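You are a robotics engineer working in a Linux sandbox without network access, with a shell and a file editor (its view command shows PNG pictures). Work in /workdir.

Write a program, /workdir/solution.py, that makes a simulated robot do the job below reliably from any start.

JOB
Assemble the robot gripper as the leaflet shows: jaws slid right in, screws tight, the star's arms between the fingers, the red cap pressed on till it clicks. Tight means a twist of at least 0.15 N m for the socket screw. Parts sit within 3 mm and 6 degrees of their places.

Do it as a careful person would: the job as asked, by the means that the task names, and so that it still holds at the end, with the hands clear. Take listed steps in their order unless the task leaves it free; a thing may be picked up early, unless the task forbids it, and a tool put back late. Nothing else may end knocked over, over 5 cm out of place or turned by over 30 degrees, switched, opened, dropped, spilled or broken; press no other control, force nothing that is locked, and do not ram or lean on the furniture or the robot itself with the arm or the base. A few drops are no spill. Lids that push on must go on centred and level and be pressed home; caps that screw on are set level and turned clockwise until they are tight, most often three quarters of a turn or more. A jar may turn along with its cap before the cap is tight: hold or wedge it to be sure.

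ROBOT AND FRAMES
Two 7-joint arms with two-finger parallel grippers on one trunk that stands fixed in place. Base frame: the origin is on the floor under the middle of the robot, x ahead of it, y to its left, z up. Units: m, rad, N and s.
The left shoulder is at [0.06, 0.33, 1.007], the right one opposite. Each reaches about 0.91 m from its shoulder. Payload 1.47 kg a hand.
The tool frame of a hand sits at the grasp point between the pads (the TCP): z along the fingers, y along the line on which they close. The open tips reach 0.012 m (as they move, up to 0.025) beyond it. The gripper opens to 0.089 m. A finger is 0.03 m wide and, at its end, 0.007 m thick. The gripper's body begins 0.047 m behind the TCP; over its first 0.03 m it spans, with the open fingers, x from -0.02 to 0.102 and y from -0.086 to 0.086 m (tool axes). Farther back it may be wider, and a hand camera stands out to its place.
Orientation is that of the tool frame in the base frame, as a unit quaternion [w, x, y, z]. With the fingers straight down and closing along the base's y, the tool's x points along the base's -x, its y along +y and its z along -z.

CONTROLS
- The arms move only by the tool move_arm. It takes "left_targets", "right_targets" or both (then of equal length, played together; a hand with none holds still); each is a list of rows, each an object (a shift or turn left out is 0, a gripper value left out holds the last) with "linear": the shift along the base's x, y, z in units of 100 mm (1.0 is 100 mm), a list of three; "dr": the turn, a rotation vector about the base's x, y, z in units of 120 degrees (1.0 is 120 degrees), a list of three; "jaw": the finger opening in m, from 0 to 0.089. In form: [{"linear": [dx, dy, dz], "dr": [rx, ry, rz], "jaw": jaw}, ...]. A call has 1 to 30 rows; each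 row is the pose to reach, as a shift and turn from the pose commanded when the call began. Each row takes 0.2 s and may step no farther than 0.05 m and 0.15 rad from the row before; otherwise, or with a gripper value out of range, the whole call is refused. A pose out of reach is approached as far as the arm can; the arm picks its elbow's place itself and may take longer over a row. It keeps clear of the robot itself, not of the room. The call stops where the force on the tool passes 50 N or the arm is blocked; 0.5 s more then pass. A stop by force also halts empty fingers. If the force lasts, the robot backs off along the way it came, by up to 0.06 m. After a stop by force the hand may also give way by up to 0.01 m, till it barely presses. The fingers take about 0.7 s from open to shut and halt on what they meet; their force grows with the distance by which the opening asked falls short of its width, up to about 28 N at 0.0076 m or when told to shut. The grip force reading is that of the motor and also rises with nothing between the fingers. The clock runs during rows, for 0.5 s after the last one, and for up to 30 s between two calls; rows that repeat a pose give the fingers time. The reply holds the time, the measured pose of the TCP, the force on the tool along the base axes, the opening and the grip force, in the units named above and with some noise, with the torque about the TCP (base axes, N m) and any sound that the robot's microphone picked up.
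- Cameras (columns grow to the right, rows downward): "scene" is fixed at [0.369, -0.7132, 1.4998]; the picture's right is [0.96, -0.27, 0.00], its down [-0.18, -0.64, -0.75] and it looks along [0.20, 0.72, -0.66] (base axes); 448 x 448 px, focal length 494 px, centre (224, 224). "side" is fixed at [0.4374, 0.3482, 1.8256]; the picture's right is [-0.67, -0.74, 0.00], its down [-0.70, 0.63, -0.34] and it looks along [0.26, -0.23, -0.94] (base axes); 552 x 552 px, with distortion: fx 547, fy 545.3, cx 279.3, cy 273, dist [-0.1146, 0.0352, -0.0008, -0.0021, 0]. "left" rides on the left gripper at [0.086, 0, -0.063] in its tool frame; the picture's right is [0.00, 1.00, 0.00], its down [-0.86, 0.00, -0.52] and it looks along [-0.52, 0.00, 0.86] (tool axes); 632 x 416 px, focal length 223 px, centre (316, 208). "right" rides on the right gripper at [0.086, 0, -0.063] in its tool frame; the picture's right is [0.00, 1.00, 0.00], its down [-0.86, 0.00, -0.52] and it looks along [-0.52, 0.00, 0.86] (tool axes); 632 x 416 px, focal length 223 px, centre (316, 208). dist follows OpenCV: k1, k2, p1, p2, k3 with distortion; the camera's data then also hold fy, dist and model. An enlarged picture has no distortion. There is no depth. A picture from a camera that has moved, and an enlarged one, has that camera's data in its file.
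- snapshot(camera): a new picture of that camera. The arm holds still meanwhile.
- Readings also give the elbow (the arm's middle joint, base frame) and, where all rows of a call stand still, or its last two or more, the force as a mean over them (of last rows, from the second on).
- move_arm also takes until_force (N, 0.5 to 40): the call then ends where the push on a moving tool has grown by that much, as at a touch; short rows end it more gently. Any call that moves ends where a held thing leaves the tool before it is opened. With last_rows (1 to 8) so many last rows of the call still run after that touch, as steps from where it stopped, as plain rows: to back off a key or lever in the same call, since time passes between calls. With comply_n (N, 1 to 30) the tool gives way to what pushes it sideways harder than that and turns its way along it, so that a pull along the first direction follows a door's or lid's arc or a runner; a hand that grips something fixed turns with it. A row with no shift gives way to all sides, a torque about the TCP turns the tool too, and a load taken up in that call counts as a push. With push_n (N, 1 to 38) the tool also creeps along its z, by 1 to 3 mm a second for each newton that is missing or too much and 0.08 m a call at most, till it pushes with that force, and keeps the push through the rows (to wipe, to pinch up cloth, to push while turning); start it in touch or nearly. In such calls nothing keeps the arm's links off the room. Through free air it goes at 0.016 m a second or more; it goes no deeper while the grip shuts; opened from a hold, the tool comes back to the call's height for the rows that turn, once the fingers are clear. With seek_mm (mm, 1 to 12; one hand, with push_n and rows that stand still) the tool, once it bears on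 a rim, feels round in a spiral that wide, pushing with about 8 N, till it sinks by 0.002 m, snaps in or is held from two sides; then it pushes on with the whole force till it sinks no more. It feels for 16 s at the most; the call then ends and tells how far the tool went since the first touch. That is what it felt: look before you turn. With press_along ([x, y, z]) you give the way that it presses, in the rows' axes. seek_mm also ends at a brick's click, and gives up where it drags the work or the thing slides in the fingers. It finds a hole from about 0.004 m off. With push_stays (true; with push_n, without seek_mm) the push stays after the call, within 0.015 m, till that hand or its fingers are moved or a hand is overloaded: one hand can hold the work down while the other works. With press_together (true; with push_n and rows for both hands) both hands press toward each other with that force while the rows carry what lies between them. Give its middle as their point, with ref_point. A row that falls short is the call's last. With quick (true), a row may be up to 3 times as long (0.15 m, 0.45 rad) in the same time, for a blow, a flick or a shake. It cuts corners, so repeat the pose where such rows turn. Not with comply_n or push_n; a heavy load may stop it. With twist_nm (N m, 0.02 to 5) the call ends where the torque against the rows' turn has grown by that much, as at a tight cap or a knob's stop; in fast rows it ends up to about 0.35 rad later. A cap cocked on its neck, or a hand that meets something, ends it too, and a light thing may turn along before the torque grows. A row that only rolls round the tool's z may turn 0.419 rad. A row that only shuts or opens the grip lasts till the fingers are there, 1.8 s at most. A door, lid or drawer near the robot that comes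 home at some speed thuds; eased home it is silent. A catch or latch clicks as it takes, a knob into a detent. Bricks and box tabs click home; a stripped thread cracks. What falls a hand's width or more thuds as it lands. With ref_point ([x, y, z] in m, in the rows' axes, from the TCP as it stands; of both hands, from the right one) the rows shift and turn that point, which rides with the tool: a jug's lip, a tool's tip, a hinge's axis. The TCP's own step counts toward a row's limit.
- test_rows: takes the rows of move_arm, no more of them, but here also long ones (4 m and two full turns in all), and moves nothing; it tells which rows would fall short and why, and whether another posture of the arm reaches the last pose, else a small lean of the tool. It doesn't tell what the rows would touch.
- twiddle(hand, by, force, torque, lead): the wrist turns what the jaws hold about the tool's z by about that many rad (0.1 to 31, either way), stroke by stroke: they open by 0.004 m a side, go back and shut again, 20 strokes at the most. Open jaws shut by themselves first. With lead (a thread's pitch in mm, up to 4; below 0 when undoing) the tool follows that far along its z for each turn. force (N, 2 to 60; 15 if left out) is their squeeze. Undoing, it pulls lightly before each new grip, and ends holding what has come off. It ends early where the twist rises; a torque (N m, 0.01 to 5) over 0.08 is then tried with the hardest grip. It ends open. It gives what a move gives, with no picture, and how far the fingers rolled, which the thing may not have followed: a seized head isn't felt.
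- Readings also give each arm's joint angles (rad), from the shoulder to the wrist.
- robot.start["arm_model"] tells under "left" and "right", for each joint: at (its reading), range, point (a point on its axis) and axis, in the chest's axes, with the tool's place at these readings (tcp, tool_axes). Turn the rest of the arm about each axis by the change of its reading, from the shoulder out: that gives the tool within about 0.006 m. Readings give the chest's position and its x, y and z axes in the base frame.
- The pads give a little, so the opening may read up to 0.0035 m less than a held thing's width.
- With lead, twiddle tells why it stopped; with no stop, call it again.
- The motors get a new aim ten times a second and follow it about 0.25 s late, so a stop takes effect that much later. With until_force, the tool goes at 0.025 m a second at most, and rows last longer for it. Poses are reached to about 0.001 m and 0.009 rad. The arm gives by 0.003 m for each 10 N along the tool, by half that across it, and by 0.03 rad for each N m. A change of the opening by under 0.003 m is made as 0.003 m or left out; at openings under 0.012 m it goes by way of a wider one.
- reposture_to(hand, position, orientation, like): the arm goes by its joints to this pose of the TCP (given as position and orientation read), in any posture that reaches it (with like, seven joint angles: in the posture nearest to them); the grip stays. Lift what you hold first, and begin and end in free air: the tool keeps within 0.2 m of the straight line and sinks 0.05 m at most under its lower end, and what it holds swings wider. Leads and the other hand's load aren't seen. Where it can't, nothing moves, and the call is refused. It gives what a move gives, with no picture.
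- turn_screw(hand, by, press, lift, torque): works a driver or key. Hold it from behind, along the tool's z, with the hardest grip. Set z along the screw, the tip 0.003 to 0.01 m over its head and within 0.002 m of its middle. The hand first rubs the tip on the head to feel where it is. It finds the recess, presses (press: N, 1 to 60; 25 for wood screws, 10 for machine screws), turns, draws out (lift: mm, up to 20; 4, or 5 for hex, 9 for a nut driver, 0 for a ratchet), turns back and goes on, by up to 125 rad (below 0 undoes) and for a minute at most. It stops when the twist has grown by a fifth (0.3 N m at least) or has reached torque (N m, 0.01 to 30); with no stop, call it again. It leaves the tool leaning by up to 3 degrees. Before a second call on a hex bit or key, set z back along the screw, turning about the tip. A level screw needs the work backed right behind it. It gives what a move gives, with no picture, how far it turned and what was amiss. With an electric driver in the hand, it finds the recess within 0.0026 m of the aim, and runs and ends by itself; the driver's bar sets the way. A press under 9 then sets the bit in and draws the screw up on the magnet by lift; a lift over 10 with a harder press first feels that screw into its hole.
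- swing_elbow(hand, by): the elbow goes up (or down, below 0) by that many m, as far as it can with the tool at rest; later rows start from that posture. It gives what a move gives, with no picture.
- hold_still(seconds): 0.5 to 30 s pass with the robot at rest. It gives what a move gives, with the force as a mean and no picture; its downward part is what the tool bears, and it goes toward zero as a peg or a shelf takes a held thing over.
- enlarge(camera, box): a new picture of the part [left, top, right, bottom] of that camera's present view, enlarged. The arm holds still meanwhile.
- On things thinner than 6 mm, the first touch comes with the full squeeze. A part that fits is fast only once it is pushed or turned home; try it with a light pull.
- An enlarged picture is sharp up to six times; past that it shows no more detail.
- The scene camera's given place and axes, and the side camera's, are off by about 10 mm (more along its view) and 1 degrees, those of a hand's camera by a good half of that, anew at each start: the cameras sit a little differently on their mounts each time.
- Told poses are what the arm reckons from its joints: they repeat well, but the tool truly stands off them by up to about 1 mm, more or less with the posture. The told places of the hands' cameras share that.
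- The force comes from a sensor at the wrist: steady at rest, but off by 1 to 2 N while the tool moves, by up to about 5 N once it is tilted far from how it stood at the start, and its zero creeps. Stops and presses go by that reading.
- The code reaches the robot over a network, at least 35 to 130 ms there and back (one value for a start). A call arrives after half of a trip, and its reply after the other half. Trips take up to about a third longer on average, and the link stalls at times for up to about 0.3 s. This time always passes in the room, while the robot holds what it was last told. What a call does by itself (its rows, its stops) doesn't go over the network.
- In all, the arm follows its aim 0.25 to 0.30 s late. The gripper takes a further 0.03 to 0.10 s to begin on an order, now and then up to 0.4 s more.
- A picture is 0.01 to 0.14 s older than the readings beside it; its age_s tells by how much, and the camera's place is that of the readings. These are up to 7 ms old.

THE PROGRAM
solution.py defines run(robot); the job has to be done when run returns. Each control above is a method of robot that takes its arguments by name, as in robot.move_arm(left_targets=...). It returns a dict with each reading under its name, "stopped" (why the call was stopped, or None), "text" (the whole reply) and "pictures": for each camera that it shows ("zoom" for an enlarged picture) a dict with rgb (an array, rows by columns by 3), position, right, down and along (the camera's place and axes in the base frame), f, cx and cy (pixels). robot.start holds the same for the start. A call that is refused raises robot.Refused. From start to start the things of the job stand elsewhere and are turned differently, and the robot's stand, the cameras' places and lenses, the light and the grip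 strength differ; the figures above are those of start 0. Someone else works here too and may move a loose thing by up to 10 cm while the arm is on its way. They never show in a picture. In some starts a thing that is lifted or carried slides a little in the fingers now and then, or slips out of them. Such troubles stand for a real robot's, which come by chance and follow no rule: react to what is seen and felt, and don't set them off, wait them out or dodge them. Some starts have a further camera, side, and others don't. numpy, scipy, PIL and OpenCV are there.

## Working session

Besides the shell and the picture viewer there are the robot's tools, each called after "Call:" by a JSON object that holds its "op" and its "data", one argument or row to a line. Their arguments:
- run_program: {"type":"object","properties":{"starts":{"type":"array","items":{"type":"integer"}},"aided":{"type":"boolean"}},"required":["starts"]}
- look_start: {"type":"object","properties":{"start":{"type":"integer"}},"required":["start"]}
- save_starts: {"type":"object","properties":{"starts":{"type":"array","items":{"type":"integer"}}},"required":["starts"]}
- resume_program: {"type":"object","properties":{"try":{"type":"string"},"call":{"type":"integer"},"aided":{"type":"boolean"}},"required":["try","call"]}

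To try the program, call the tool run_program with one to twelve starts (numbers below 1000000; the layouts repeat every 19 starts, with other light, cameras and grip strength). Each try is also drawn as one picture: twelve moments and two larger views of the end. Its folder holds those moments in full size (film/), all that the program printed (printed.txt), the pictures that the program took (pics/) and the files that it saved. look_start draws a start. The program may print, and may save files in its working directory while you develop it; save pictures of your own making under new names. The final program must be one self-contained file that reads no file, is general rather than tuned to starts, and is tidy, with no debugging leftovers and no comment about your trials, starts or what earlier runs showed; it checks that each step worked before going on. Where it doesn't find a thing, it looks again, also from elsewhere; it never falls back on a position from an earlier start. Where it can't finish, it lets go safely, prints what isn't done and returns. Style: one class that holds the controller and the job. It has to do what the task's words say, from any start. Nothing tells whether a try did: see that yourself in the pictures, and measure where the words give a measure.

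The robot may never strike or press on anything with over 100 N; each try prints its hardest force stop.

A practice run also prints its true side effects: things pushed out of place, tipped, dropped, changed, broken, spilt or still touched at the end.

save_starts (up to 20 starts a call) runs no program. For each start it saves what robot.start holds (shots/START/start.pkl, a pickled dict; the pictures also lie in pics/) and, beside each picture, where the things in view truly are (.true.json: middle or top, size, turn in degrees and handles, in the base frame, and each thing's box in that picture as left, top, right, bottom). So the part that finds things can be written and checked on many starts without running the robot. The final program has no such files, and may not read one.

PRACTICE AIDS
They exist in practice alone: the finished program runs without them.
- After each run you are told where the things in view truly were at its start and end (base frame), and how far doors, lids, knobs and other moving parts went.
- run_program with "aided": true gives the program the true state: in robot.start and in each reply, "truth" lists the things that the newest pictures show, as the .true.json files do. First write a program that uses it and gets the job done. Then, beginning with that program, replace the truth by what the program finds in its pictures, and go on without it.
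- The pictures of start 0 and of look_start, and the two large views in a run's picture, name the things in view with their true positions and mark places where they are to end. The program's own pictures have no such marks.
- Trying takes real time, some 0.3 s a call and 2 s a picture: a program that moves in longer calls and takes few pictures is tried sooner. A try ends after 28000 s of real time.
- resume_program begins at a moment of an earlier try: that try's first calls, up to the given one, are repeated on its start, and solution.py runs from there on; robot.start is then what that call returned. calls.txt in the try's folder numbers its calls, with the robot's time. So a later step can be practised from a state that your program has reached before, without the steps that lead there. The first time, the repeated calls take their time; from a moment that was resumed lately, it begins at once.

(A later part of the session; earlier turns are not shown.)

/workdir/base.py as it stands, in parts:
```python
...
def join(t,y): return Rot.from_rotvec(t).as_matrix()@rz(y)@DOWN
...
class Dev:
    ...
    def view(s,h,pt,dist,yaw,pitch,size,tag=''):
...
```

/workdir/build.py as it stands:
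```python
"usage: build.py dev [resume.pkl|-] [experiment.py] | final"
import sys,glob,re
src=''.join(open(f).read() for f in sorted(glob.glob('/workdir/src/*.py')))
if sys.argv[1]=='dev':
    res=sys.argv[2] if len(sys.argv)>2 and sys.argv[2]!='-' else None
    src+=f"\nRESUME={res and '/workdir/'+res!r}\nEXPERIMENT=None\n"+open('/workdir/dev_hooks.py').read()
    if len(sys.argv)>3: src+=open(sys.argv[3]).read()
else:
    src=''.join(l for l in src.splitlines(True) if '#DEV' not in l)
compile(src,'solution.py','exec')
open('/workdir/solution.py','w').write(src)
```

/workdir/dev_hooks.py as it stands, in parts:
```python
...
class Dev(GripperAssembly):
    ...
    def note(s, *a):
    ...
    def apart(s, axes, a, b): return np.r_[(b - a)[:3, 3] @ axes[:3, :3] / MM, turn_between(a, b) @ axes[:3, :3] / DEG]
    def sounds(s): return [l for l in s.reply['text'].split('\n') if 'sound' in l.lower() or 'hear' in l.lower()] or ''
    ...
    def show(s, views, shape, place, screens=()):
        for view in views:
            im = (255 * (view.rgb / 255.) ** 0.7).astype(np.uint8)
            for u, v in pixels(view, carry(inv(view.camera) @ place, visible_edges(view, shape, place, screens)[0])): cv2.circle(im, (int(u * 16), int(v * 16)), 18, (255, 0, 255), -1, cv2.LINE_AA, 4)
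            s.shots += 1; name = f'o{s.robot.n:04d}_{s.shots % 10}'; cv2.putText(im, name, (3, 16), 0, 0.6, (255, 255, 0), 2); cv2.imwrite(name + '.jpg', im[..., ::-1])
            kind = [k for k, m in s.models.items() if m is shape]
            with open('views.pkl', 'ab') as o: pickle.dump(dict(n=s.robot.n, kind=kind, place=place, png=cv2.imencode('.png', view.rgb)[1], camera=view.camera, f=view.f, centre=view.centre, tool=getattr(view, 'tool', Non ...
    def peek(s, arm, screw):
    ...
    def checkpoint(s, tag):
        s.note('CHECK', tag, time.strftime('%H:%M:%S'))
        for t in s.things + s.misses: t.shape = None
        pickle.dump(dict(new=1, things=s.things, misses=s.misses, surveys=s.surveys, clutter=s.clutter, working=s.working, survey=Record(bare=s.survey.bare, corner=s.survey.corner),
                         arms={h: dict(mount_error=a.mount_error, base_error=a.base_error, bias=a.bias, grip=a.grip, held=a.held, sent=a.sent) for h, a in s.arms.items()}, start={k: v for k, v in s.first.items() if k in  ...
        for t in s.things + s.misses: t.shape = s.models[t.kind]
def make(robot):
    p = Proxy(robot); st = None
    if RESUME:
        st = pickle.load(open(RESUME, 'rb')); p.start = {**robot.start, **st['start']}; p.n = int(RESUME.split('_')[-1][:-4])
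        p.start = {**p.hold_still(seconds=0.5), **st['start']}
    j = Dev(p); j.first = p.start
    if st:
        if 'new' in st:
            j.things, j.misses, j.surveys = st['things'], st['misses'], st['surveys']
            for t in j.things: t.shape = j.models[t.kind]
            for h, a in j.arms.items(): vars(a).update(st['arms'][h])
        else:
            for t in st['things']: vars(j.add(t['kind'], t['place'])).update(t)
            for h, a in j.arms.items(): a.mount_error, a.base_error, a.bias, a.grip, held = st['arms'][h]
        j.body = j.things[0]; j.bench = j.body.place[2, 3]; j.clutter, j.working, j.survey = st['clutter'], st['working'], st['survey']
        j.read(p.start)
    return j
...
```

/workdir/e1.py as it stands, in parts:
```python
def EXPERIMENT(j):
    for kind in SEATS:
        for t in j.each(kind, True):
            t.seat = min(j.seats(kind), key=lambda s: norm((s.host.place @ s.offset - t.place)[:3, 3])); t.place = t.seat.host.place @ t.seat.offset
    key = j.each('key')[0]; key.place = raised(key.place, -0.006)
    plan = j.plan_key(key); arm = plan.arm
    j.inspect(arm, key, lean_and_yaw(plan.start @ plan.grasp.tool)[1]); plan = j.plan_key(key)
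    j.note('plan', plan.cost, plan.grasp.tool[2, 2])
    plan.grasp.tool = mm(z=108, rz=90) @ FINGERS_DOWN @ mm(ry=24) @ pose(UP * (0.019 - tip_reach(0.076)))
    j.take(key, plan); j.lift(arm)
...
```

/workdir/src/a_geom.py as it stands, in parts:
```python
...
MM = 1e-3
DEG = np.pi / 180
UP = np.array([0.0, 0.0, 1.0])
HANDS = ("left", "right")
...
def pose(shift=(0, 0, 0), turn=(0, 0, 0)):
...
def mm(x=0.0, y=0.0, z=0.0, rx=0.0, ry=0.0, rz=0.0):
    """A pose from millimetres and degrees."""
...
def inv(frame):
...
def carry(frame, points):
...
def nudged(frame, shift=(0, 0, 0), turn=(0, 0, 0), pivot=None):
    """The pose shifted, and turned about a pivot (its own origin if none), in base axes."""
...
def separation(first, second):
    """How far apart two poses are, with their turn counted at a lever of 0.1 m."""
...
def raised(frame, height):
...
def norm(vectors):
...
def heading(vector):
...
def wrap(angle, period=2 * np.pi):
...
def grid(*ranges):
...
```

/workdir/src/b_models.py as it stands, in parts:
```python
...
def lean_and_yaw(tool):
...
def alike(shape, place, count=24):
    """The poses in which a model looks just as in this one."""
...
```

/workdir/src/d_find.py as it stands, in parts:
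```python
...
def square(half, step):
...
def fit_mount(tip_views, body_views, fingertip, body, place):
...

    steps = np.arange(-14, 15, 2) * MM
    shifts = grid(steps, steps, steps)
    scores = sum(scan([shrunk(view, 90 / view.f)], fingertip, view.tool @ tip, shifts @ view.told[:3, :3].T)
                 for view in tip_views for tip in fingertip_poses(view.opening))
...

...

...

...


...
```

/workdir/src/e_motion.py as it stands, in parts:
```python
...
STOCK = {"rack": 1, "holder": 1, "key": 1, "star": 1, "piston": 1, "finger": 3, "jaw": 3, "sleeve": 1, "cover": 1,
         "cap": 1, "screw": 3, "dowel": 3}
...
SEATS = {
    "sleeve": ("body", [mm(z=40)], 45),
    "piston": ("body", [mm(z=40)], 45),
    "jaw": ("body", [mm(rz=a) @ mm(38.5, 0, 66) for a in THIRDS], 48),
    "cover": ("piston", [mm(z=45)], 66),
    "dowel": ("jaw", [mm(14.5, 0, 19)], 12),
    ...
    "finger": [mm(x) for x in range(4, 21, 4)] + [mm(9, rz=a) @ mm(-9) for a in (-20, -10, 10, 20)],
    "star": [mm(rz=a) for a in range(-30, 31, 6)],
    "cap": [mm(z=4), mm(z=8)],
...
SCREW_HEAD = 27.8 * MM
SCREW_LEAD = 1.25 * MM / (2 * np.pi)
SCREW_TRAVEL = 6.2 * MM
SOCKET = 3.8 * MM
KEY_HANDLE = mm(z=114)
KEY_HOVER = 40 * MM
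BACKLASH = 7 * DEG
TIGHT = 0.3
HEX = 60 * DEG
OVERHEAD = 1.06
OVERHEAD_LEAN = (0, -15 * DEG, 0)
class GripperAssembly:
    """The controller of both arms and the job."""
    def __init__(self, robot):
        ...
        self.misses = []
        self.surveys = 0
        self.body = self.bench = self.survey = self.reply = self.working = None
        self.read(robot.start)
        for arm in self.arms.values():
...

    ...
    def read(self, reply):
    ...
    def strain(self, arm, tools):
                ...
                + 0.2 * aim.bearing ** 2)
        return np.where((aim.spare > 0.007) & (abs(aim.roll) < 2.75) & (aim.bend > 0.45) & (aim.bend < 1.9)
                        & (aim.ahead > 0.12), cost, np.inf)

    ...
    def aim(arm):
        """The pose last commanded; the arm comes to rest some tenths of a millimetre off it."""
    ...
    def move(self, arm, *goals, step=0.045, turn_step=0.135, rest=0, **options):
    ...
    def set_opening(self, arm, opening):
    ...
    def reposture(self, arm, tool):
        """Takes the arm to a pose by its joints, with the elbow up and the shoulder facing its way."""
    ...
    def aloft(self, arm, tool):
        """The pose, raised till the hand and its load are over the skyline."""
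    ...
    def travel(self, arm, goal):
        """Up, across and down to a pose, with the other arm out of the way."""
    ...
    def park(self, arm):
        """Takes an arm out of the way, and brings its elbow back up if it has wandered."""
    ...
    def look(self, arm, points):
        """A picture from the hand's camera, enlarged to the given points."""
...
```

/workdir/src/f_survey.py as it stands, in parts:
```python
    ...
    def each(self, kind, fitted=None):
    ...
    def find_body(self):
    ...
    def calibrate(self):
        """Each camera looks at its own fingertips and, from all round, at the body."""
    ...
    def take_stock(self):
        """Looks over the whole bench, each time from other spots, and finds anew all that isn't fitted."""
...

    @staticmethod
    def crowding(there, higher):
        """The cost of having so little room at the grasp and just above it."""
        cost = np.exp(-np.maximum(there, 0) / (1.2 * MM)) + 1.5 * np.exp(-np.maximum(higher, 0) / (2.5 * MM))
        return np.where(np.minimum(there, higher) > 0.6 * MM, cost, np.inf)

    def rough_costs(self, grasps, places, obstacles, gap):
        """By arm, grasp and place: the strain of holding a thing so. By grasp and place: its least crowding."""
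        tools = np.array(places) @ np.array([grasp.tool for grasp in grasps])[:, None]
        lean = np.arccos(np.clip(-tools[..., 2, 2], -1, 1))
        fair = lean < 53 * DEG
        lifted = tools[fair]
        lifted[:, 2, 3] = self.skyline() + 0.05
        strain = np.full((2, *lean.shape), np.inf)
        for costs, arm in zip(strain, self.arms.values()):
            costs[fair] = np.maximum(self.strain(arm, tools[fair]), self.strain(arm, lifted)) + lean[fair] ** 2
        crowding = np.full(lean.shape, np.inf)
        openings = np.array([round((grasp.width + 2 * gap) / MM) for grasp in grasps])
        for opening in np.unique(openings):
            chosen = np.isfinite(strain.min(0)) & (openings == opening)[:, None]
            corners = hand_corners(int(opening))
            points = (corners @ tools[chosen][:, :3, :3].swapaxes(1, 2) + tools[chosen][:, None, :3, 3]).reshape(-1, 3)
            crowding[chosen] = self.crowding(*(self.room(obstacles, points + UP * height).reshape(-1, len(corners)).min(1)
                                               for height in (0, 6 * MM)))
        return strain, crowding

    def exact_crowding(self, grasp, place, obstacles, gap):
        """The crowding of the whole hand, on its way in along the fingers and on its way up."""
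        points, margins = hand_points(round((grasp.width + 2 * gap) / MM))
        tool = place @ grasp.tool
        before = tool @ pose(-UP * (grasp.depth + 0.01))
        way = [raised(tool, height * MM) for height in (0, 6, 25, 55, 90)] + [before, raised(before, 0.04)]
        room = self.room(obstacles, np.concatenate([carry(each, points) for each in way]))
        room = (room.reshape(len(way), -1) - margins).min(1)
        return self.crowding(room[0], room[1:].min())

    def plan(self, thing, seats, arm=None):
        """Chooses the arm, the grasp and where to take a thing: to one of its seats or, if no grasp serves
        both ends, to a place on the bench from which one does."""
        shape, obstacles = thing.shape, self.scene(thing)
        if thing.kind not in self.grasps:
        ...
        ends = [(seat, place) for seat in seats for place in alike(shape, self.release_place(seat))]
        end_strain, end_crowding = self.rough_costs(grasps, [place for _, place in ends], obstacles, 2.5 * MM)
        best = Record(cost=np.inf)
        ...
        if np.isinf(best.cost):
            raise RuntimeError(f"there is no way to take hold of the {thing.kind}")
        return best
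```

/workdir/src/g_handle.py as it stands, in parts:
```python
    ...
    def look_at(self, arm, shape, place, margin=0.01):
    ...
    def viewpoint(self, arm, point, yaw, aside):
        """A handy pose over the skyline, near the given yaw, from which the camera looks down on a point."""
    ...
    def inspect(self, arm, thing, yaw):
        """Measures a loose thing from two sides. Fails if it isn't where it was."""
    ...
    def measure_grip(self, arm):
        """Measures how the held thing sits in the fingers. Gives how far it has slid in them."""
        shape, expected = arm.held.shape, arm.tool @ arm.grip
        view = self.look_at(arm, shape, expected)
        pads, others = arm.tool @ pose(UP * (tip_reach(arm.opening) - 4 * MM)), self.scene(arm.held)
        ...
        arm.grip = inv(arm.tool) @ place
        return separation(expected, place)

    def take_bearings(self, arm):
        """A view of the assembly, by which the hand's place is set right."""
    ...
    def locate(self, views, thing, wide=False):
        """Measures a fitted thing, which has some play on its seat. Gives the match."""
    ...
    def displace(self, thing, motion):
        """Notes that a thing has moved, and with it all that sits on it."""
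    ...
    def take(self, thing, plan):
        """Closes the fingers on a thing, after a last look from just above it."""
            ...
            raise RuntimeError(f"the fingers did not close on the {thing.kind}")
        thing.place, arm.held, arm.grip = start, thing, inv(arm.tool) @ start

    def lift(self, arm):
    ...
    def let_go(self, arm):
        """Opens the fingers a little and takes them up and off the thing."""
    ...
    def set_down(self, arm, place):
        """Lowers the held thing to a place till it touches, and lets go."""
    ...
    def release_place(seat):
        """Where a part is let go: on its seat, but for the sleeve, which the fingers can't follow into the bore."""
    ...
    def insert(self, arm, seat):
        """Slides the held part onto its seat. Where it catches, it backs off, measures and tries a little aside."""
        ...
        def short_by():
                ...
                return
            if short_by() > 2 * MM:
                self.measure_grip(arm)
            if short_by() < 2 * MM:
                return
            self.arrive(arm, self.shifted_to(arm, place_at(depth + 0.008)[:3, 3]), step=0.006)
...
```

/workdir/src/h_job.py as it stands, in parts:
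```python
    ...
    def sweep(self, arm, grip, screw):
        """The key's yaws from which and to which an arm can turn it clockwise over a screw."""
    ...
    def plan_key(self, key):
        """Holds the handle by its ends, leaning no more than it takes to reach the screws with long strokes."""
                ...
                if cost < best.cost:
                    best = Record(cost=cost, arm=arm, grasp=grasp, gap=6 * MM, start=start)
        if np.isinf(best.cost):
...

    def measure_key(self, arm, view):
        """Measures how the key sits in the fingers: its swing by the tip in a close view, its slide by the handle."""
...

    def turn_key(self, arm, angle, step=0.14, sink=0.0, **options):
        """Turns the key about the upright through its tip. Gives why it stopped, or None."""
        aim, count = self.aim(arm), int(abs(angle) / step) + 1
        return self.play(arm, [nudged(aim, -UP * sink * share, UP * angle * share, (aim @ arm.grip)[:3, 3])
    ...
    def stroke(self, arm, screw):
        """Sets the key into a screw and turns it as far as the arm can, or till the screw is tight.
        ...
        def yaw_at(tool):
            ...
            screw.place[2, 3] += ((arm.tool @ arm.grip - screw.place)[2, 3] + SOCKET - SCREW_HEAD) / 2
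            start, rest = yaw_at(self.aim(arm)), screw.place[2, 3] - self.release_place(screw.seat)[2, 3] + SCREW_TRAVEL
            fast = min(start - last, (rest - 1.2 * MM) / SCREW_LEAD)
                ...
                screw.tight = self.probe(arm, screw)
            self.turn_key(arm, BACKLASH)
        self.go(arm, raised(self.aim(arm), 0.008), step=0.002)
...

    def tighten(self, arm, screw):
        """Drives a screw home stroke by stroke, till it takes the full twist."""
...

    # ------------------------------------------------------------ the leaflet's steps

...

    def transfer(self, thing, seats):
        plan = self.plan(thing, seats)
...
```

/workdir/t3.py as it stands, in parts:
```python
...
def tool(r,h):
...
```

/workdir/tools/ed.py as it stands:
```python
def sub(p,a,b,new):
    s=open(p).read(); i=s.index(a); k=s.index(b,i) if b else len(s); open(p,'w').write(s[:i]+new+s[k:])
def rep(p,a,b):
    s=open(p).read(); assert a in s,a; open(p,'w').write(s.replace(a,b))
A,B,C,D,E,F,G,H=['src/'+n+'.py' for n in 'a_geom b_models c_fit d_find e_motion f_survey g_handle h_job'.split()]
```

```bash
cd /workdir && cat > /tmp/p.py <<'E'
exec(open('tools/ed.py').read())
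rep(D,'''    steps = np.arange(-14, 15, 2) * MM
    shifts = grid(steps, steps, steps)
''','''    shifts = grid(range(-14, 15, 2), range(-14, 15, 2), range(-24, 25, 2)) * MM
''')
rep(G,'''        """Measures how the held thing sits in the fingers. Gives how far it has slid in them."""
        shape, expected = arm.held.shape, arm.tool @ arm.grip
''','''        """Measures how the held thing sits in the fingers; it may have slid or swung between them."""
        shape, expected = arm.held.shape, arm.tool @ arm.grip
        if arm.held.kind == "key":
            self.measure_key(arm, self.look(arm, carry(expected, square(0.018, 0.018))))
            return
''')
rep(G,'''        return separation(expected, place)
''','')
rep(G,'''            if short_by() > 2 * MM:
                self.measure_grip(arm)
''','''            if short_by() > 2 * MM:
                with contextlib.suppress(RuntimeError):
                    self.measure_grip(arm)
''')
rep(G,'''        thing.place, arm.held, arm.grip = start, thing, inv(arm.tool) @ start
''','''        thing.place = start @ plan.likeness
        arm.held, arm.grip = thing, inv(arm.tool) @ thing.place
''')
rep(F,'''            raise RuntimeError(f"there is no way to take hold of the {thing.kind}")
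        return best
''','''            raise RuntimeError(f"there is no way to take hold of the {thing.kind}")
        best.likeness = inv(best.end) @ (self.release_place(best.seat) if best.seat else best.end)
        return best
''')
rep(H,'gap=6 * MM, start=start)','gap=6 * MM, start=start,\n                                  likeness=inv(start) @ key.place)')
rep(E,'(aim.bend > 0.45)','(aim.bend > 0.33)')
sub(H,'            start, rest = yaw_at(','            self.turn_key(arm, BACKLASH)','''            start = yaw_at(self.aim(arm))
            stopped = self.turn_key(arm, last - start, SCREW_LEAD * (start - last) - 0.5 * MM, twist_nm=0.2)
            turned = start - yaw_at(arm.tool) - BACKLASH
            screw.place = nudged(screw.place, -UP * SCREW_LEAD * turned, -UP * turned)
            self.note("   turned", self.astray(screw) / MM, turned / DEG, bool(stopped), arm.force, arm.torque, ((arm.tool @ arm.grip)[:3, 3] - carry(screw.place, UP * SCREW_HEAD)) / MM) #DEV
            twist = 0
            for _ in range(5 if stopped else 0):
                self.turn_key(arm, -3 * DEG)
                twist = arm.torque[2]
                self.note("   twist", arm.torque, arm.force, self.sounds()) #DEV
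                if twist > TIGHT:
                    break
            screw.tight = twist > TIGHT and self.astray(screw)[2] < 2.5 * MM - SCREW_TRAVEL
''')
rep(H,'self.turn_key(arm, BACKLASH)','self.turn_key(arm, BACKLASH + 0.15 * twist)')
rep(H,'angle, step=0.14, sink=0.0,','angle, sink=0.0,')
rep(H,'abs(angle) / step','abs(angle) / 0.14')
sub(H,'    def tighten(','    # ------------------------------------------------------------ the leaflet','''    def tighten(self, arm, screw, grip):
        """Drives a screw home stroke by stroke. Breaks off once the key has slid far from the given grip."""
        middle = np.mean(self.sweep(arm, arm.grip, screw))
        self.travel(arm, pose(carry(screw.place, UP * (SCREW_HEAD + KEY_HOVER)), UP * middle) @ inv(arm.grip))
        self.take_bearings(arm)
        misses = 0
        for _ in range(60):
            misses = 0 if self.stroke(arm, screw) else misses + 1
            if screw.tight or separation(arm.grip @ KEY_HANDLE, grip @ KEY_HANDLE) > 0.02:
                return
            if misses > 4:
                raise RuntimeError("the key does not go into the screw")
        raise RuntimeError("the screw does not get tight")

    def tighten_screws(self):
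        """Takes the key from its holder, tightens the screws and puts it back."""
        key = self.each("key")[0]
        plan = self.plan_key(key)
        self.inspect(plan.arm, key, lean_and_yaw(plan.start @ plan.grasp.tool)[1])
        plan = self.plan_key(key)
        arm, seat = plan.arm, key.seat
        self.take(key, plan)
        key.seat, key.fitted, grip = None, False, arm.grip
        self.lift(arm)
        for screw in self.each("screw"):
            if not screw.tight:
                self.tighten(arm, screw, grip)
                self.checkpoint("screw") #DEV
            if not screw.tight:
                break
        self.put(arm, seat)

''')
sub(H,'    def transfer(',None,'''    @staticmethod
    def astray(thing):
        """How far a fitted thing is off its seat: along the seat's x, y and z, and turned about its z."""
        error = inv(thing.seat.host.place @ thing.seat.offset) @ thing.place
        folds = thing.shape.folds
        return np.r_[error[:3, 3], wrap(heading(error[:3, 0]), 2 * np.pi / folds) if folds else 0]

    def press_cap(self, arm):
        """Presses the held cap home."""
        self.move(arm, raised(self.aim(arm), -0.022), step=1 * MM, until_force=32)
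        self.note("  press", arm.force, self.apart(np.eye(4), self.each("piston")[0].place, arm.tool @ arm.grip), self.reply["stopped"], self.sounds()) #DEV

    def put(self, arm, seat):
        """Fits the held thing, lets go of it and checks that it sits right."""
        thing = arm.held
        self.insert(arm, seat)
        if thing.kind == "cap":
            self.press_cap(arm)
        thing.seat, thing.fitted = seat, True
        self.let_go(arm)
        thing.place = seat.host.place @ seat.offset
        if self.locate([self.look_at(arm, thing.shape, thing.place)], thing) < 0.35 or self.strayed(thing):
            self.review()

    def fit_part(self, kind):
        """Takes the handiest loose part of a kind to its seat, or to where it can be gripped anew."""
        seats, plans = self.seats(kind), []
        for thing, seat in itertools.product(self.each(kind, fitted=False), seats):
            for place in alike(thing.shape, thing.place):
                if separation(place, seat.host.place @ seat.offset) < 0.02 and norm(
                        (place - seat.host.place @ seat.offset)[:3, 3]) < 7 * MM:
                    thing.place, thing.seat, thing.fitted = seat.host.place @ seat.offset, seat, True
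                    return
        for thing in self.each(kind, fitted=False):
            with contextlib.suppress(RuntimeError):
                plans.append((self.plan(thing, seats), thing))
        if not plans:
            raise RuntimeError(f"no {kind} is in sight and within reach")
        plan, thing = min(plans, key=lambda each: each[0].cost + 0.5 * (each[0].arm.name != self.working))
        self.note("FIT", kind, thing.place[:3, 3], thing.place[2, 2]) #DEV
        self.inspect(plan.arm, thing, lean_and_yaw(plan.start @ plan.grasp.tool)[1])
        plan = self.plan(thing, seats, plan.arm)
        self.note("  plan", plan.arm.name, plan.cost, plan.grasp.depth, plan.grasp.cost, np.arccos(-plan.grasp.tool[2, 2]) / DEG, plan.seat is None) #DEV
        self.take(thing, plan)
        self.lift(plan.arm)
        if plan.seat:
            self.put(plan.arm, plan.seat)
        else:
            self.set_down(plan.arm, plan.end)

    # ------------------------------------------------------------ checking and mending

    def strayed(self, thing):
        """Whether a part that can slide or turn on its seat has done so."""
        outward, _, upward, turn = self.astray(thing)
        return {"jaw": outward > 1.5 * MM, "star": abs(turn) > 3 * DEG, "cap": upward > 1.2 * MM}.get(thing.kind, False)

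    def review(self):
        """Measures the assembly from three sides, and strikes from it what is no longer there."""
        arm, views = self.arms[self.working], []
        middle = carry(self.body.place, UP * 0.11)
        for turn in (-1.8, 0, 1.8):
            self.travel(arm, self.viewpoint(arm, middle, heading(middle - arm.shoulder) + np.pi + turn, 0))
            views.append(self.take_bearings(arm))
        covered = [finger.seat.host for finger in self.each("finger", fitted=True)]
        for kind in ("jaw", "finger", "dowel", "screw", "star", "cap"):
            for thing in self.each(kind, fitted=True):
                host = thing.seat.host
                hidden = kind == "dowel" and any(other.seat.host is host for other in self.each("finger", fitted=True))
                if not host.fitted or not (hidden or self.locate(views, thing, wide=True) > 0.28):
                    self.note("  LOST", kind) #DEV
                    thing.seat, thing.fitted, self.stock_known = None, False, False
        self.reviewed = True

    def set_right(self, thing):
        """Grips a part that has strayed on its seat, and slides, turns or presses it home. A jaw that bears a finger
        is held by that."""
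        mend = thing.seat.host.place @ thing.seat.offset @ inv(thing.place)
        handle = next((other for other in self.each("finger", fitted=True) if other.seat.host is thing), thing)
        goal = mend @ handle.place
        plan = self.plan(handle, [])
        self.note("MEND", thing.kind, self.astray(thing) / MM) #DEV
        arm = plan.arm
        self.travel(arm, self.aloft(arm, plan.start @ plan.grasp.tool))
        self.take_bearings(arm)
        self.take(handle, plan)
        if thing.kind == "cap":
            self.press_cap(arm)
        else:
            self.move(arm, goal @ mm(-1.5 * (thing.kind == "jaw")) @ inv(arm.grip), step=1 * MM, until_force=6)
        self.let_go(arm)
        self.displace(thing, mend if handle is not thing else np.eye(4))
        handle.place = goal
        self.review()

    def free_hand(self):
        """Puts what a hand still holds back where it was taken from."""
        for arm in self.arms.values():
            if arm.held and arm.held.kind == "key":
                with contextlib.suppress(RuntimeError):
                    self.put(arm, self.seats("key")[0])
            if arm.held and arm.held.fitted:
                self.let_go(arm)
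            elif arm.held:
                self.set_down(arm, arm.held.place)

    # ------------------------------------------------------------ the whole job

    def prepare(self):
        for arm in self.arms.values():
            self.reposture(arm, arm.park)
            self.set_opening(arm, 0.03)
        self.find_body()
        self.calibrate()

    def steps_left(self):
        """What is still to do, in its order, as (words, action)."""
        steps = []
        for kind, (_, offsets, _) in SEATS.items():
            if len(self.each(kind, fitted=True)) < STOCK[kind]:
                steps.append((f"put the {kind} in place", functools.partial(self.fit_part, kind)))
            steps += [(f"set the {kind} right", functools.partial(self.set_right, thing))
                      for thing in self.each(kind, fitted=True) if self.reviewed and self.strayed(thing)]
            if kind == "key" and sum(screw.tight for screw in self.each("screw")) < STOCK["screw"]:
                steps.append(("tighten the screws", self.tighten_screws))
        if not self.reviewed:
            steps.append(("check the assembly", self.review))
        return steps

    def work(self):
        troubles = (RuntimeError, ValueError, self.robot.Refused)
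        setbacks = 0
        try:
            self.prepare()
            for _ in range(MOST_STEPS):
                if not self.steps_left() or setbacks > MOST_SETBACKS:
                    break
                try:
                    self.advance()
                except troubles as trouble:
                    print(f"Setback: {trouble}")
                    self.note("SETBACK", trouble, "" if type(trouble) is RuntimeError else traceback.format_exc()[-900:]) #DEV
                    setbacks, self.stock_known = setbacks + 1, False
            self.free_hand()
            self.park(self.arms[self.working])
        except troubles as trouble:
            print(f"Giving up: {trouble}")
            self.note("GIVING UP", traceback.format_exc()[-900:]) #DEV
        left = [words for words, _ in self.steps_left()]
        print("Not done: " + ", ".join(left) if left else "The gripper is assembled.")

    def advance(self):
        """Takes the next step; after a setback, it first finds out how things stand."""
        if self.stock_known:
            _, action = self.steps_left()[0]
            self.reviewed = False
            if abs(self.arms[self.working].joints[2]) > 0.9:
                self.park(self.arms[self.working])
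            action()
        else:
            self.free_hand()
            if self.each("jaw", fitted=True) and not self.reviewed:
                self.review()
            self.take_stock()
            self.stock_known = True
        self.checkpoint("step") #DEV


def run(robot):
    GripperAssembly(robot).work()
''')
rep(H,'''        covered = [finger.seat.host for finger in self.each("finger", fitted=True)]
''','')
rep(H,'for kind, (_, offsets, _) in SEATS.items():','for kind in SEATS:')
rep(E,'''        self.surveys = 0
''','''        self.surveys = 0
        self.stock_known = self.reviewed = False
''')
rep(E,'OVERHEAD = 1.06','MOST_STEPS = 90\nMOST_SETBACKS = 14\nOVERHEAD = 1.06')
rep(E,'''    "star": [mm(rz=a) for a in range(-30, 31, 6)],''','''    "screw": [mm(z=z) for z in (-4, -2, 2)],
    "star": [mm(rz=a) for a in range(-60, 60, 6)],''')
# plan in place when there are no seats
rep(F,'''        end_strain, end_crowding = self.rough_costs(grasps, [place for _, place in ends]''','''        ends = ends or [(None, thing.place)]
        end_strain, end_crowding = self.rough_costs(grasps, [place for _, place in ends]''')
rep('dev_hooks.py',"            j.things, j.misses, j.surveys = st['things'], st['misses'], st['surveys']\n","            j.things, j.misses, j.surveys = st['things'], st['misses'], st['surveys']; j.stock_known, j.reviewed = st.get('flags', (True, False))\n")
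rep('dev_hooks.py',"new=1, ","new=1, flags=(s.stock_known, s.reviewed), ")
E
python3 /tmp/p.py; grep -n "ends" src/f_survey.py
```

```text
130:        both ends, to a place on the bench from which one does."""
137:        ends = [(seat, place) for seat in seats for place in alike(shape, self.release_place(seat))]
138:        ends = ends or [(None, thing.place)]
139:        end_strain, end_crowding = self.rough_costs(grasps, [place for _, place in ends], obstacles, 2.5 * MM)
150:                ends = ends + [(None, place) for place in stops]
163:                    end_crowding[g, e] = self.exact_crowding(grasps[g], ends[e][1], obstacles, 2.5 * MM)
168:                                  seat=ends[e][0], end=ends[e][1])
```

```bash
cd /workdir && cat > /tmp/p.py <<'E'
exec(open('tools/ed.py').read())
rep(H,' and self.astray(screw)[2] < 2.5 * MM - SCREW_TRAVEL','')
rep(E,'SCREW_TRAVEL = 6.2 * MM\n','')
rep(H,'''        self.put(arm, seat)

    # ---''','''        self.put(arm, seat)
        self.review()

    # ---''')
rep(H,'thing.place, thing.seat, thing.fitted = seat.host.place @ seat.offset, seat, True\n                    return','thing.place, thing.seat, thing.fitted = place, seat, True\n                    return')
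rep(H,'''        plan = self.plan(handle, [])
''','''        plan = self.plan(handle, [])
        plan.likeness = inv(plan.start) @ handle.place
''')
rep(H,'''        self.let_go(arm)
        self.displace(thing, mend if handle is not thing else np.eye(4))
        handle.place = goal
''','''        self.let_go(arm)
        self.displace(thing, mend)
        handle.place = goal
''')
rep('dev_hooks.py',"if k in ('arm_model', 'pictures', 'chest position')})","if k in ('arm_model', 'chest position')} | {'pictures': {h: {**s.first['pictures'][h], 'rgb': np.broadcast_to(np.uint8(0), s.first['pictures'][h]['rgb'].shape).shape} for h in HANDS}})")
rep('dev_hooks.py',"p.start = {**robot.start, **st['start']};","[q.update(rgb=np.zeros(q['rgb'], np.uint8)) for q in st['start']['pictures'].values() if isinstance(q['rgb'], tuple)];")
rep('dev_hooks.py',"cv2.imencode('.png', view.rgb)[1]","cv2.imencode('.jpg', view.rgb, [cv2.IMWRITE_JPEG_QUALITY, 97, cv2.IMWRITE_JPEG_SAMPLING_FACTOR, cv2.IMWRITE_JPEG_SAMPLING_FACTOR_444])[1]")
E
python3 /tmp/p.py; df -h /workdir | tail -1; du -sh runs; python3 build.py dev; python3 t6.py $(ls -d runs/008_* | head -3) | cut -c1-900
```

```text
/dev/vda        252G  2.4G   79G   3% /
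962M	runs
runs/008_start100 182021 2.0 [(array([0.1894, 0.017 , 0.    ]), -4, np.float64(0.2154303538948953))]
  rack  [0.94 [-114. -244.    1.] 0 1.0]  5;  holder  [0.85 [ 106. -274.    1.] 0 1.0]  2;  key  [0.84 [ 105. -275.    5.] 90 1.0]  1;  star  [0.99 e=23.0]  1;  piston  [0.84 e=1.1]  0;  finger  [0.77 e=0.4 dyaw=1] [0.77 e=1.0 dyaw=1] [0.72 e=0.8]  2;  jaw  [0.89 e=1.1 dyaw=1] [0.87 e=1.6 dyaw=1] [0.86 e=1.3]  3;  sleeve  [0.95 e=1.2] [(0.45, [0.784, 0.465, 0.752])] 0;  cover  [0.88 e=0.8]  0;  cap  [1.04 [ -16. -227.    1.] 0 1.0] [(0.44, [0.79, 0.449, 0.747])] 0;  screw  [0.66 e=1.3] [0.63 e=1.8] [0.61 e=1.8] [(0.43, [0.327, -0.244, 0.753])] 0;  dowel  [0.96 e=1.1] [0.94 e=0.9] [0.88 e=1.6]  0;
  strangers [(array([0.336, 0.509, 0.036]), array([0.066, 0.138, 0.072]))]
runs/008_start120 171668 1.7 [(array([0.2344, 0.05  , 0.    ]), 12, np.float64(0.21621884080295897))]
  rack  [0.93 [-114. -244.    0.] 180 1.0]  5;  holder  [0.77 [ 106. -274.    1.] 0 1.0]  1;  key  [0.82 [ 106. -274.    5.] 90 1.0]  0;  star  [1.00 e=23.4]  1;  piston  [0.86 e=0.6]  0;  finger  [0.79 e=0.4] [0.76 e=0.9] [0.73 e=1.3]  2;  jaw  [0.85 e=2.2] [0.84 e=1.5 dyaw=1] [0.84 e=2.0]  3;  sleeve  [0.93 e=1.3] [(0.36, [0.935, 0.364, 0.751])] 0;  cover  [0.86 e=1.1]  0;  cap  [0.97 [  16. -106.    1.] 0 1.0] [(0.49, [0.941, 0.348, 0.749])] 0;  screw  [0.72 e=1.3 tilt=83] [0.64 e=1.5] [0.62 e=1.6] [(0.38, [0.937, 0.353, 0.745])] 3;  dowel  [0.97 e=1.0] [0.87 e=1.0] [0.86 e=1.5] [(0.38, [0.935, 0.357, 0.751])] 1;
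  strangers [(array([0.327, 0.485, 0.031]), array([0.048, 0.09 , 0.063]))]
runs/008_start140 148758 1.1 [(array([ 0.204 , -0.1315,  0.    ]), 0, np.float64(0.21650000000000003))]
  rack  [0.99 [-115. -246.    1.] 180 1.0]  3;  holder  [0.79 [ 105. -276.    1.] -180 1.0]  1;  key  [0.88 [ 105. -275.    6.] 90 1.0]  0;  star  [1.02 e=21.2]  1;  piston  [0.80 e=0.1]  0;  finger  [0.83 e=0.8] [0.76 e=0.7] [0.75 e=0.7]  2;  jaw  [0.88 e=0.5] [0.87 e=0.8] [0.86 e=0.8] [(0.36, [0.574, 0.216, 0.756])] 4;  sleeve  [0.97 e=0.8]  0;  cover  [0.89 e=1.5]  0;  cap  [1.05 [ -30. -257.    1.] 0 1.0]  0;  screw  [0.70 e=0.8] [0.69 e=0.9] [0.67 e=0.8] [(0.4, [0.576, -0.336, 0.752])] 1;  dowel  [0.97 e=0.7] [0.91 e=0.9] [0.90 e=0.9] [(0.4, [0.642, -0.054, 0.763])] 1;
  strangers []
```

Call:
{"op": "run_program", "data": {
  "starts": [0,2,3,5],
  "aided": true
}}

```text
start 0: the program ran to its end; ended at 1384 s after 617 calls; force stops 0; side effects: none; picture: runs/021_start0/film.png
truly, at the start (base frame, m): bronze guide sleeve middle [0.858, 0.381, 0.752], turned 159.0 degrees; piston middle [0.586, 0.166, 0.796], turned 48.0 degrees; blue chip cover middle [0.808, 0.148, 0.748], turned -140.0 degrees; black base jaw middle [0.505, 0.173, 0.755], turned -1.0 degrees; dowel pin middle [0.686, -0.154, 0.751], turned 35.0 degrees; aluminium finger middle [0.678, 0.248, 0.771], turned -7.0 degrees; black base jaw middle [0.485, 0.232, 0.755], turned 133.0 degrees; dowel pin middle [0.443, -0.107, 0.751], turned 35.0 degrees; aluminium finger middle [0.739, 0.216, 0.771], turned 106.0 degrees; black base jaw middle [0.527, 0.331, 0.755], turned -100.0 degrees; dowel pin middle [0.496, -0.056, 0.751], turned 56.0 degrees; aluminium finger middle [0.631, 0.308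, 0.771], turned -158.0 degrees; brass pusher star middle [0.657, -0.287, 0.747], turned 142.0 degrees; socket screw middle [0.565, -0.155, 0.758], turned -90.0 degrees; socket screw middle [0.565, -0.195, 0.758], turned -90.0 degrees; socket screw middle [0.565, -0.235, 0.758], turned -90.0 degrees
truly, at the end (base frame, m): bronze guide sleeve middle [0.66, 0.05, 0.792], turned -63.0 degrees; piston middle [0.66, 0.049, 0.835], turned 34.0 degrees; blue chip cover middle [0.808, 0.148, 0.748], turned -140.0 degrees; black base jaw middle [0.641, 0.016, 0.821], turned -120.0 degrees; dowel pin middle [0.686, -0.154, 0.751], turned 35.0 degrees; aluminium finger middle [0.678, 0.248, 0.771], turned -7.0 degrees; black base jaw middle [0.641, 0.083, 0.821], turned 120.0 degrees; dowel pin middle [0.443, -0.107, 0.751], turned 35.0 degrees; aluminium finger middle [0.739, 0.216, 0.771], turned 106.0 degrees; black base jaw middle [0.787, 0.047, 0.755], turned 22.0 degrees; dowel pin middle [0.496, -0.056, 0.751], turned 56.0 degrees; aluminium finger middle [0.631, 0.308, 0.771], turned -158.0 degrees; brass pusher star middle [0.657, -0.287, 0.747], turned 142.0 degrees; socket screw middle [0.565, -0.155, 0.758], turned -90.0 degrees; socket screw middle [0.565, -0.195, 0.758], turned -90.0 degrees; socket screw middle [0.565, -0.235, 0.758], turned -90.0 degrees
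Setback: the jaw slipped out of the fingers
Setback: no jaw is in sight and within reach
Setback: no jaw is in sight and within reach
Setback: no jaw is in sight and within reach
Setback: no jaw is in sight and within reach
Setback: no jaw is in sight and within reach
Setback: no jaw is in sight and within reach
Setback: no jaw is in sight and within reach
Setback: no jaw is in sight and within reach
Setback: no jaw is in sight and within reach
Setback: no jaw is in sight and within reach
Setback: no jaw is in sight and within reach
Setback: no jaw is in sight and within reach
Setback: no jaw is in sight and within reach
Setback: no jaw is in sight and within reach
Not done: put the jaw in place, put the cover in place, put the dowel in place, put the finger in place, put the screw in place, put the key in place, tighten the screws, put the star in place, put the cap in place, check the assembly

start 2: the program ran to its end; ended at 1864 s after 918 calls; force stops 0; side effects: none; picture: runs/021_start2/film.png
truly, at the start (base frame, m): bronze guide sleeve middle [0.761, -0.008, 0.752], turned -80.0 degrees; piston middle [0.725, -0.15, 0.796], turned -150.0 degrees; blue chip cover middle [0.623, -0.223, 0.748], turned 100.0 degrees; black base jaw middle [0.472, -0.011, 0.755], turned 3.0 degrees; dowel pin middle [0.417, -0.347, 0.751], turned 140.0 degrees; aluminium finger middle [0.695, 0.08, 0.771], turned -23.0 degrees; black base jaw middle [0.453, 0.062, 0.755], turned 157.0 degrees; dowel pin middle [0.405, -0.158, 0.751], turned -172.0 degrees; aluminium finger middle [0.598, 0.085, 0.771], turned 129.0 degrees; black base jaw middle [0.434, 0.161, 0.755], turned -128.0 degrees; dowel pin middle [0.591, -0.54, 0.751], turned 119.0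 degrees; aluminium finger middle [0.69, 0.191, 0.771], turned -89.0 degrees; brass pusher star middle [0.609, -0.451, 0.747], turned -98.0 degrees; socket screw middle [0.533, -0.303, 0.756], turned 48.0 degrees; socket screw middle [0.515, -0.345, 0.758], turned -90.0 degrees; socket screw middle [0.515, -0.385, 0.758], turned -90.0 degrees
truly, at the end (base frame, m): bronze guide sleeve middle [0.61, -0.1, 0.792], turned -172.0 degrees; piston middle [0.611, -0.1, 0.835], turned -104.0 degrees; blue chip cover middle [0.61, -0.1, 0.832], turned 149.0 degrees; black base jaw middle [0.65, -0.1, 0.821], turned -1.0 degrees; aluminium finger middle [0.588, -0.138, 0.868], turned -120.0 degrees; black base jaw middle [0.591, -0.067, 0.821], turned 119.0 degrees; dowel pin middle [0.583, -0.146, 0.836], turned 95.0 degrees; aluminium finger middle [0.589, -0.063, 0.868], turned 119.0 degrees; black base jaw middle [0.59, -0.133, 0.821], turned -120.0 degrees; dowel pin middle [0.665, -0.1, 0.836], turned 131.0 degrees; aluminium finger middle [0.656, -0.1, 0.868], turned -2.0 degrees; brass pusher star middle [0.617, -0.111, 0.875], turned 30.0 degrees; socket screw middle [0.594, -0.071, 0.844], turned 71.0 degrees; socket screw middle [0.593, -0.129, 0.844], turned 54.0 degrees; socket screw middle [0.645, -0.1, 0.844], turned 2.0 degrees; red retaining cap middle [0.611, -0.1, 0.89], turned -90.0 degrees
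Setback: the sleeve slipped out of the fingers
Setback: the jaw slipped out of the fingers
Setback: the right arm was stopped: stopped in row 1 (right hand): the held thing left the tool; the commanded pose is now the measured one
The gripper is assembled.

start 3: the program ran to its end; ended at 1565 s after 664 calls; force stops 0; side effects: none; picture: runs/021_start3/film.png
truly, at the start (base frame, m): bronze guide sleeve middle [0.394, 0.439, 0.752], turned -46.0 degrees; piston middle [0.675, 0.042, 0.796], turned 99.0 degrees; blue chip cover middle [0.356, 0.081, 0.748], turned 110.0 degrees; black base jaw middle [0.369, 0.156, 0.755], turned -156.0 degrees; dowel pin middle [0.389, -0.339, 0.745], turned 2.0 degrees; aluminium finger middle [0.618, 0.148, 0.771], turned -164.0 degrees; black base jaw middle [0.395, 0.223, 0.755], turned 118.0 degrees; dowel pin middle [0.529, -0.265, 0.751], turned -93.0 degrees; aluminium finger middle [0.593, 0.256, 0.771], turned 141.0 degrees; black base jaw middle [0.37, 0.306, 0.755], turned -119.0 degrees; dowel pin middle [0.375, 0.02, 0.751], turned -103.0 degrees; aluminium finger middle [0.484, 0.336, 0.771], turned -132.0 degrees; brass pusher star middle [0.49, -0.358, 0.747], turned -94.0 degrees; socket screw middle [0.415, -0.205, 0.758], turned -90.0 degrees; socket screw middle [0.415, -0.245, 0.758], turned -90.0 degrees; socket screw middle [0.415, -0.285, 0.758], turned -90.0 degrees
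truly, at the end (base frame, m): bronze guide sleeve middle [0.51, 0.0, 0.792], turned -72.0 degrees; piston middle [0.51, 0.0, 0.835], turned 44.0 degrees; blue chip cover middle [0.51, 0.0, 0.832], turned 125.0 degrees; black base jaw middle [0.549, 0.0, 0.821], turned 0.0 degrees; dowel pin middle [0.389, -0.339, 0.745], turned 2.0 degrees; aluminium finger middle [0.618, 0.148, 0.771], turned -164.0 degrees; black base jaw middle [0.49, -0.033, 0.821], turned -120.0 degrees; dowel pin middle [0.563, 0.0, 0.836], turned -154.0 degrees; aluminium finger middle [0.593, 0.256, 0.771], turned 141.0 degrees; black base jaw middle [0.491, 0.033, 0.821], turned 120.0 degrees; dowel pin middle [0.484, -0.046, 0.836], turned -178.0 degrees; aluminium finger middle [0.484, 0.336, 0.771], turned -132.0 degrees; brass pusher star middle [0.49, -0.358, 0.747], turned -94.0 degrees; socket screw middle [0.415, -0.205, 0.758], turned -90.0 degrees; socket screw middle [0.415, -0.245, 0.758], turned -90.0 degrees; socket screw middle [0.415, -0.285, 0.758], turned -90.0 degrees
Setback: the jaw is not where it was
Setback: no dowel is in sight and within reach
Setback: no dowel is in sight and within reach
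Setback: no dowel is in sight and within reach
Setback: no dowel is in sight and within reach
Setback: no dowel is in sight and within reach
Setback: no dowel is in sight and within reach
Setback: no dowel is in sight and within reach
Setback: no dowel is in sight and within reach
Setback: no dowel is in sight and within reach
Setback: no dowel is in sight and within reach
Setback: no dowel is in sight and within reach
Setback: no dowel is in sight and within reach
Setback: no dowel is in sight and within reach
Setback: no dowel is in sight and within reach
Not done: put the dowel in place, put the finger in place, put the screw in place, put the key in place, tighten the screws, put the star in place, put the cap in place, check the assembly

start 5: the program ran to its end; ended at 4899 s after 1917 calls; force stops 0; side effects: none; picture: runs/021_start5/film.png
truly, at the start (base frame, m): bronze guide sleeve middle [0.589, 0.022, 0.752], turned -10.0 degrees; piston middle [0.562, 0.166, 0.796], turned 78.0 degrees; blue chip cover middle [0.555, -0.188, 0.748], turned 154.0 degrees; black base jaw middle [0.375, 0.152, 0.755], turned 133.0 degrees; dowel pin middle [0.42, -0.339, 0.751], turned 56.0 degrees; aluminium finger middle [0.467, 0.194, 0.771], turned 23.0 degrees; black base jaw middle [0.315, 0.273, 0.755], turned 41.0 degrees; dowel pin middle [0.536, -0.376, 0.751], turned -71.0 degrees; aluminium finger middle [0.514, 0.25, 0.771], turned 99.0 degrees; black base jaw middle [0.31, 0.344, 0.755], turned -139.0 degrees; dowel pin middle [0.368, -0.134, 0.751], turned -117.0 degrees; aluminium finger middle [0.483, 0.309, 0.771], turned -95.0 degrees; brass pusher star middle [0.417, -0.382, 0.747], turned -68.0 degrees; socket screw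 middle [0.365, -0.205, 0.758], turned -90.0 degrees; socket screw middle [0.365, -0.245, 0.758], turned -90.0 degrees; socket screw middle [0.365, -0.285, 0.758], turned -90.0 degrees
truly, at the end (base frame, m): bronze guide sleeve middle [0.46, 0.0, 0.792], turned -22.0 degrees; piston middle [0.46, 0.0, 0.835], turned 72.0 degrees; blue chip cover middle [0.46, 0.0, 0.832], turned 84.0 degrees; black base jaw middle [0.441, -0.034, 0.821], turned -121.0 degrees; aluminium finger middle [0.505, 0.0, 0.868], turned -1.0 degrees; black base jaw middle [0.5, 0.0, 0.821], turned -1.0 degrees; aluminium finger middle [0.438, 0.039, 0.868], turned 119.0 degrees; black base jaw middle [0.441, 0.034, 0.821], turned 120.0 degrees; dowel pin middle [0.433, -0.047, 0.836], turned -148.0 degrees; aluminium finger middle [0.438, -0.039, 0.868], turned -123.0 degrees; brass pusher star middle [0.467, -0.011, 0.875], turned 30.0 degrees; socket screw middle [0.495, 0.0, 0.844], turned 70.0 degrees; socket screw middle [0.443, -0.03, 0.844], turned -51.0 degrees; socket screw middle [0.443, 0.03, 0.844], turned -26.0 degrees; red retaining cap middle [0.46, 0.0, 0.89], turned -90.0 degrees; tee handle hex key middle [0.566, -0.276, 0.807], turned 90.0 degrees
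Setback: the right arm was stopped: stopped in row 5 (right hand): the force on the tool changed by as much as was asked; the commanded pose now lies on the row's line, as far along as the tool got
Not done: set the jaw right, set the cap right
```

```bash
cd /workdir && cat > tools/sum.sh <<'E'
for d in /workdir/runs/$1_*; do echo "== $(basename $d)"; grep -E "FIT|SETBACK|LOST|MEND|GIVING|Error|File|CHECK screw" $d/out.txt | sed 's/ FIT \([a-z]*\) .*\] 1.00/ \1/; s/ FIT \([a-z]*\) .*\]/ \1/; s/^[0-9]*s //; s/CHECK screw.*/T/' | tr '\n' ';' | cut -c1-${2:-1500}; echo; done
E
sh tools/sum.sh 021
```

```text
== 021_start0
#53 sleeve;#72 sleeve;#109 piston;#128 jaw;#147 jaw;#166 jaw;#178 SETBACK the jaw slipped out of the fingers ;#209 SETBACK no jaw is in sight and within reach ;#240 SETBACK no jaw is in sight and within reach ;#271 SETBACK no jaw is in sight and within reach ;#302 SETBACK no jaw is in sight and within reach ;#333 SETBACK no jaw is in sight and within reach ;#364 SETBACK no jaw is in sight and within reach ;#395 SETBACK no jaw is in sight and within reach ;#426 SETBACK no jaw is in sight and within reach ;#458 SETBACK no jaw is in sight and within reach ;#489 SETBACK no jaw is in sight and within reach ;#522 SETBACK no jaw is in sight and within reach ;#553 SETBACK no jaw is in sight and within reach ;#584 SETBACK no jaw is in sight and within reach ;#616 SETBACK no jaw is in sight and within reach ;

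== 021_start2
#53 sleeve;#71 sleeve;#83 SETBACK the sleeve slipped out of the fingers ;#108 sleeve;#134 piston;#155 jaw;#165 SETBACK the jaw slipped out of the fingers ;#166 SETBACK the right arm was stopped: stopped in row 1 (right hand): the held thing left the tool; the commanded pose is now the measured one ;#191 jaw;#211 jaw;#230 jaw;#249 cover;#269 dowel;#288 dowel;#308 dowel;#329 finger;#349 finger;#368 finger;#385 finger;#405 screw;#424 screw;#451 screw;#590 T;#695 T;#824 T;#839 MEND jaw [1.8 -0.4 0.0 0.9];#855 MEND jaw [3.1 0.2 0.0 -25.5];#871 star;#891 cap;

== 021_start3
#54 sleeve;#73 piston;#92 jaw;#111 jaw;#119 SETBACK the jaw is not where it was ;#151 jaw;#170 jaw;#192 cover;#213 dowel;#233 dowel;#252 SETBACK no dowel is in sight and within reach ;#283 SETBACK no dowel is in sight and within reach ;#314 SETBACK no dowel is in sight and within reach ;#345 SETBACK no dowel is in sight and within reach ;#376 SETBACK no dowel is in sight and within reach ;#407 SETBACK no dowel is in sight and within reach ;#440 SETBACK no dowel is in sight and within reach ;#472 SETBACK no dowel is in sight and within reach ;#504 SETBACK no dowel is in sight and within reach ;#535 SETBACK no dowel is in sight and within reach ;#568 SETBACK no dowel is in sight and within reach ;#600 SETBACK no dowel is in sight and within reach ;#631 SETBACK no dowel is in sight and within reach ;#663 SETBACK no dowel is in sight and within reach ;

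== 021_start5
#54 sleeve;#74 piston;#94 jaw;#113 jaw;#132 jaw;#153 cover;#173 dowel;#192 dowel;#211 dowel;#231 finger;#250 finger;#269 finger;#288 screw;#313 screw;#338 screw;#347 SETBACK the right arm was stopped: stopped in row 5 (right hand): the force on the tool changed by as much as was asked; the commanded pose now lies on the row's line, as far along as the tool got ;#379 MEND jaw [1.6 -0.8 0.0 5.5];#396 screw;#528 T;#630 T;#731 T;#747 MEND jaw [4.1 -0.6 0.0 4.3];#764 MEND jaw [1.6 0.1 0.0 -27.4];#781 star;#801 cap;#828 MEND cap [0.7 -0.0 3.1 0.0];#845 MEND jaw [1.7 0.3 0.0 -17.4];#861 MEND cap [0.3 -0.2 2.6 0.0];#878 MEND cap [0.4 -0.3 2.4 0.0];#896 MEND jaw [1.5 -0.6 0.0 0.8];#912 MEND cap [0.5 -0.7 2.5 0.0];#929 MEND cap [0.7 -1.0 2.4 0.0];#947 MEND jaw [1.5 -0.6 0.0 9.5];#965 MEND cap [0.3 -1.3 3.1 0.0];#984 MEND cap [0.5 -0.9 3.1 0.0];#1001 MEND jaw [1.8 0.3 0.0 6.2];#1018 MEND cap [0.1 -0.8 2.7 0.0];#1036 MEND cap [0.4 -0.5 3.1 0.0];#1053 MEND jaw [1.5 0.1 0.0 -24.8];#1069 MEND cap [-0.0 -1.0 2.7 0.0];#1087 MEND cap [0.2 -1.3 2.4 0.0];#1106 MEND jaw [1.6 0.7 0.0 -8.4];#1124 MEND cap [0.8 -0.2 3.2 0.0];#1141 MEND jaw [1.6 0.7 0.0 9.9];#1157 MEND cap [0.1 -0.2 3.2 0.0];#1173 MEND cap [0.3 -0.1 3.1 0.0];#1189 MEND jaw [1.6 -0.4 0.0 -4.7];#1207 MEND cap [0.4 -0.2 2.7 0.0];#1224 MEND cap [0.8 -0.5 2.5 0.0];#1242 MEND cap [0.7 -0.7 2.3 0.0];#1259 MEND jaw [1.8 -0.8 0.0 1.2];#1276 MEND cap [0.0 -0.8 3.2 0.0];#1293 MEND cap [0.5 -1.2 2.6 0.0];#1311 MEND jaw [1.7 -0.6 0.0 11.4];#1327 
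```

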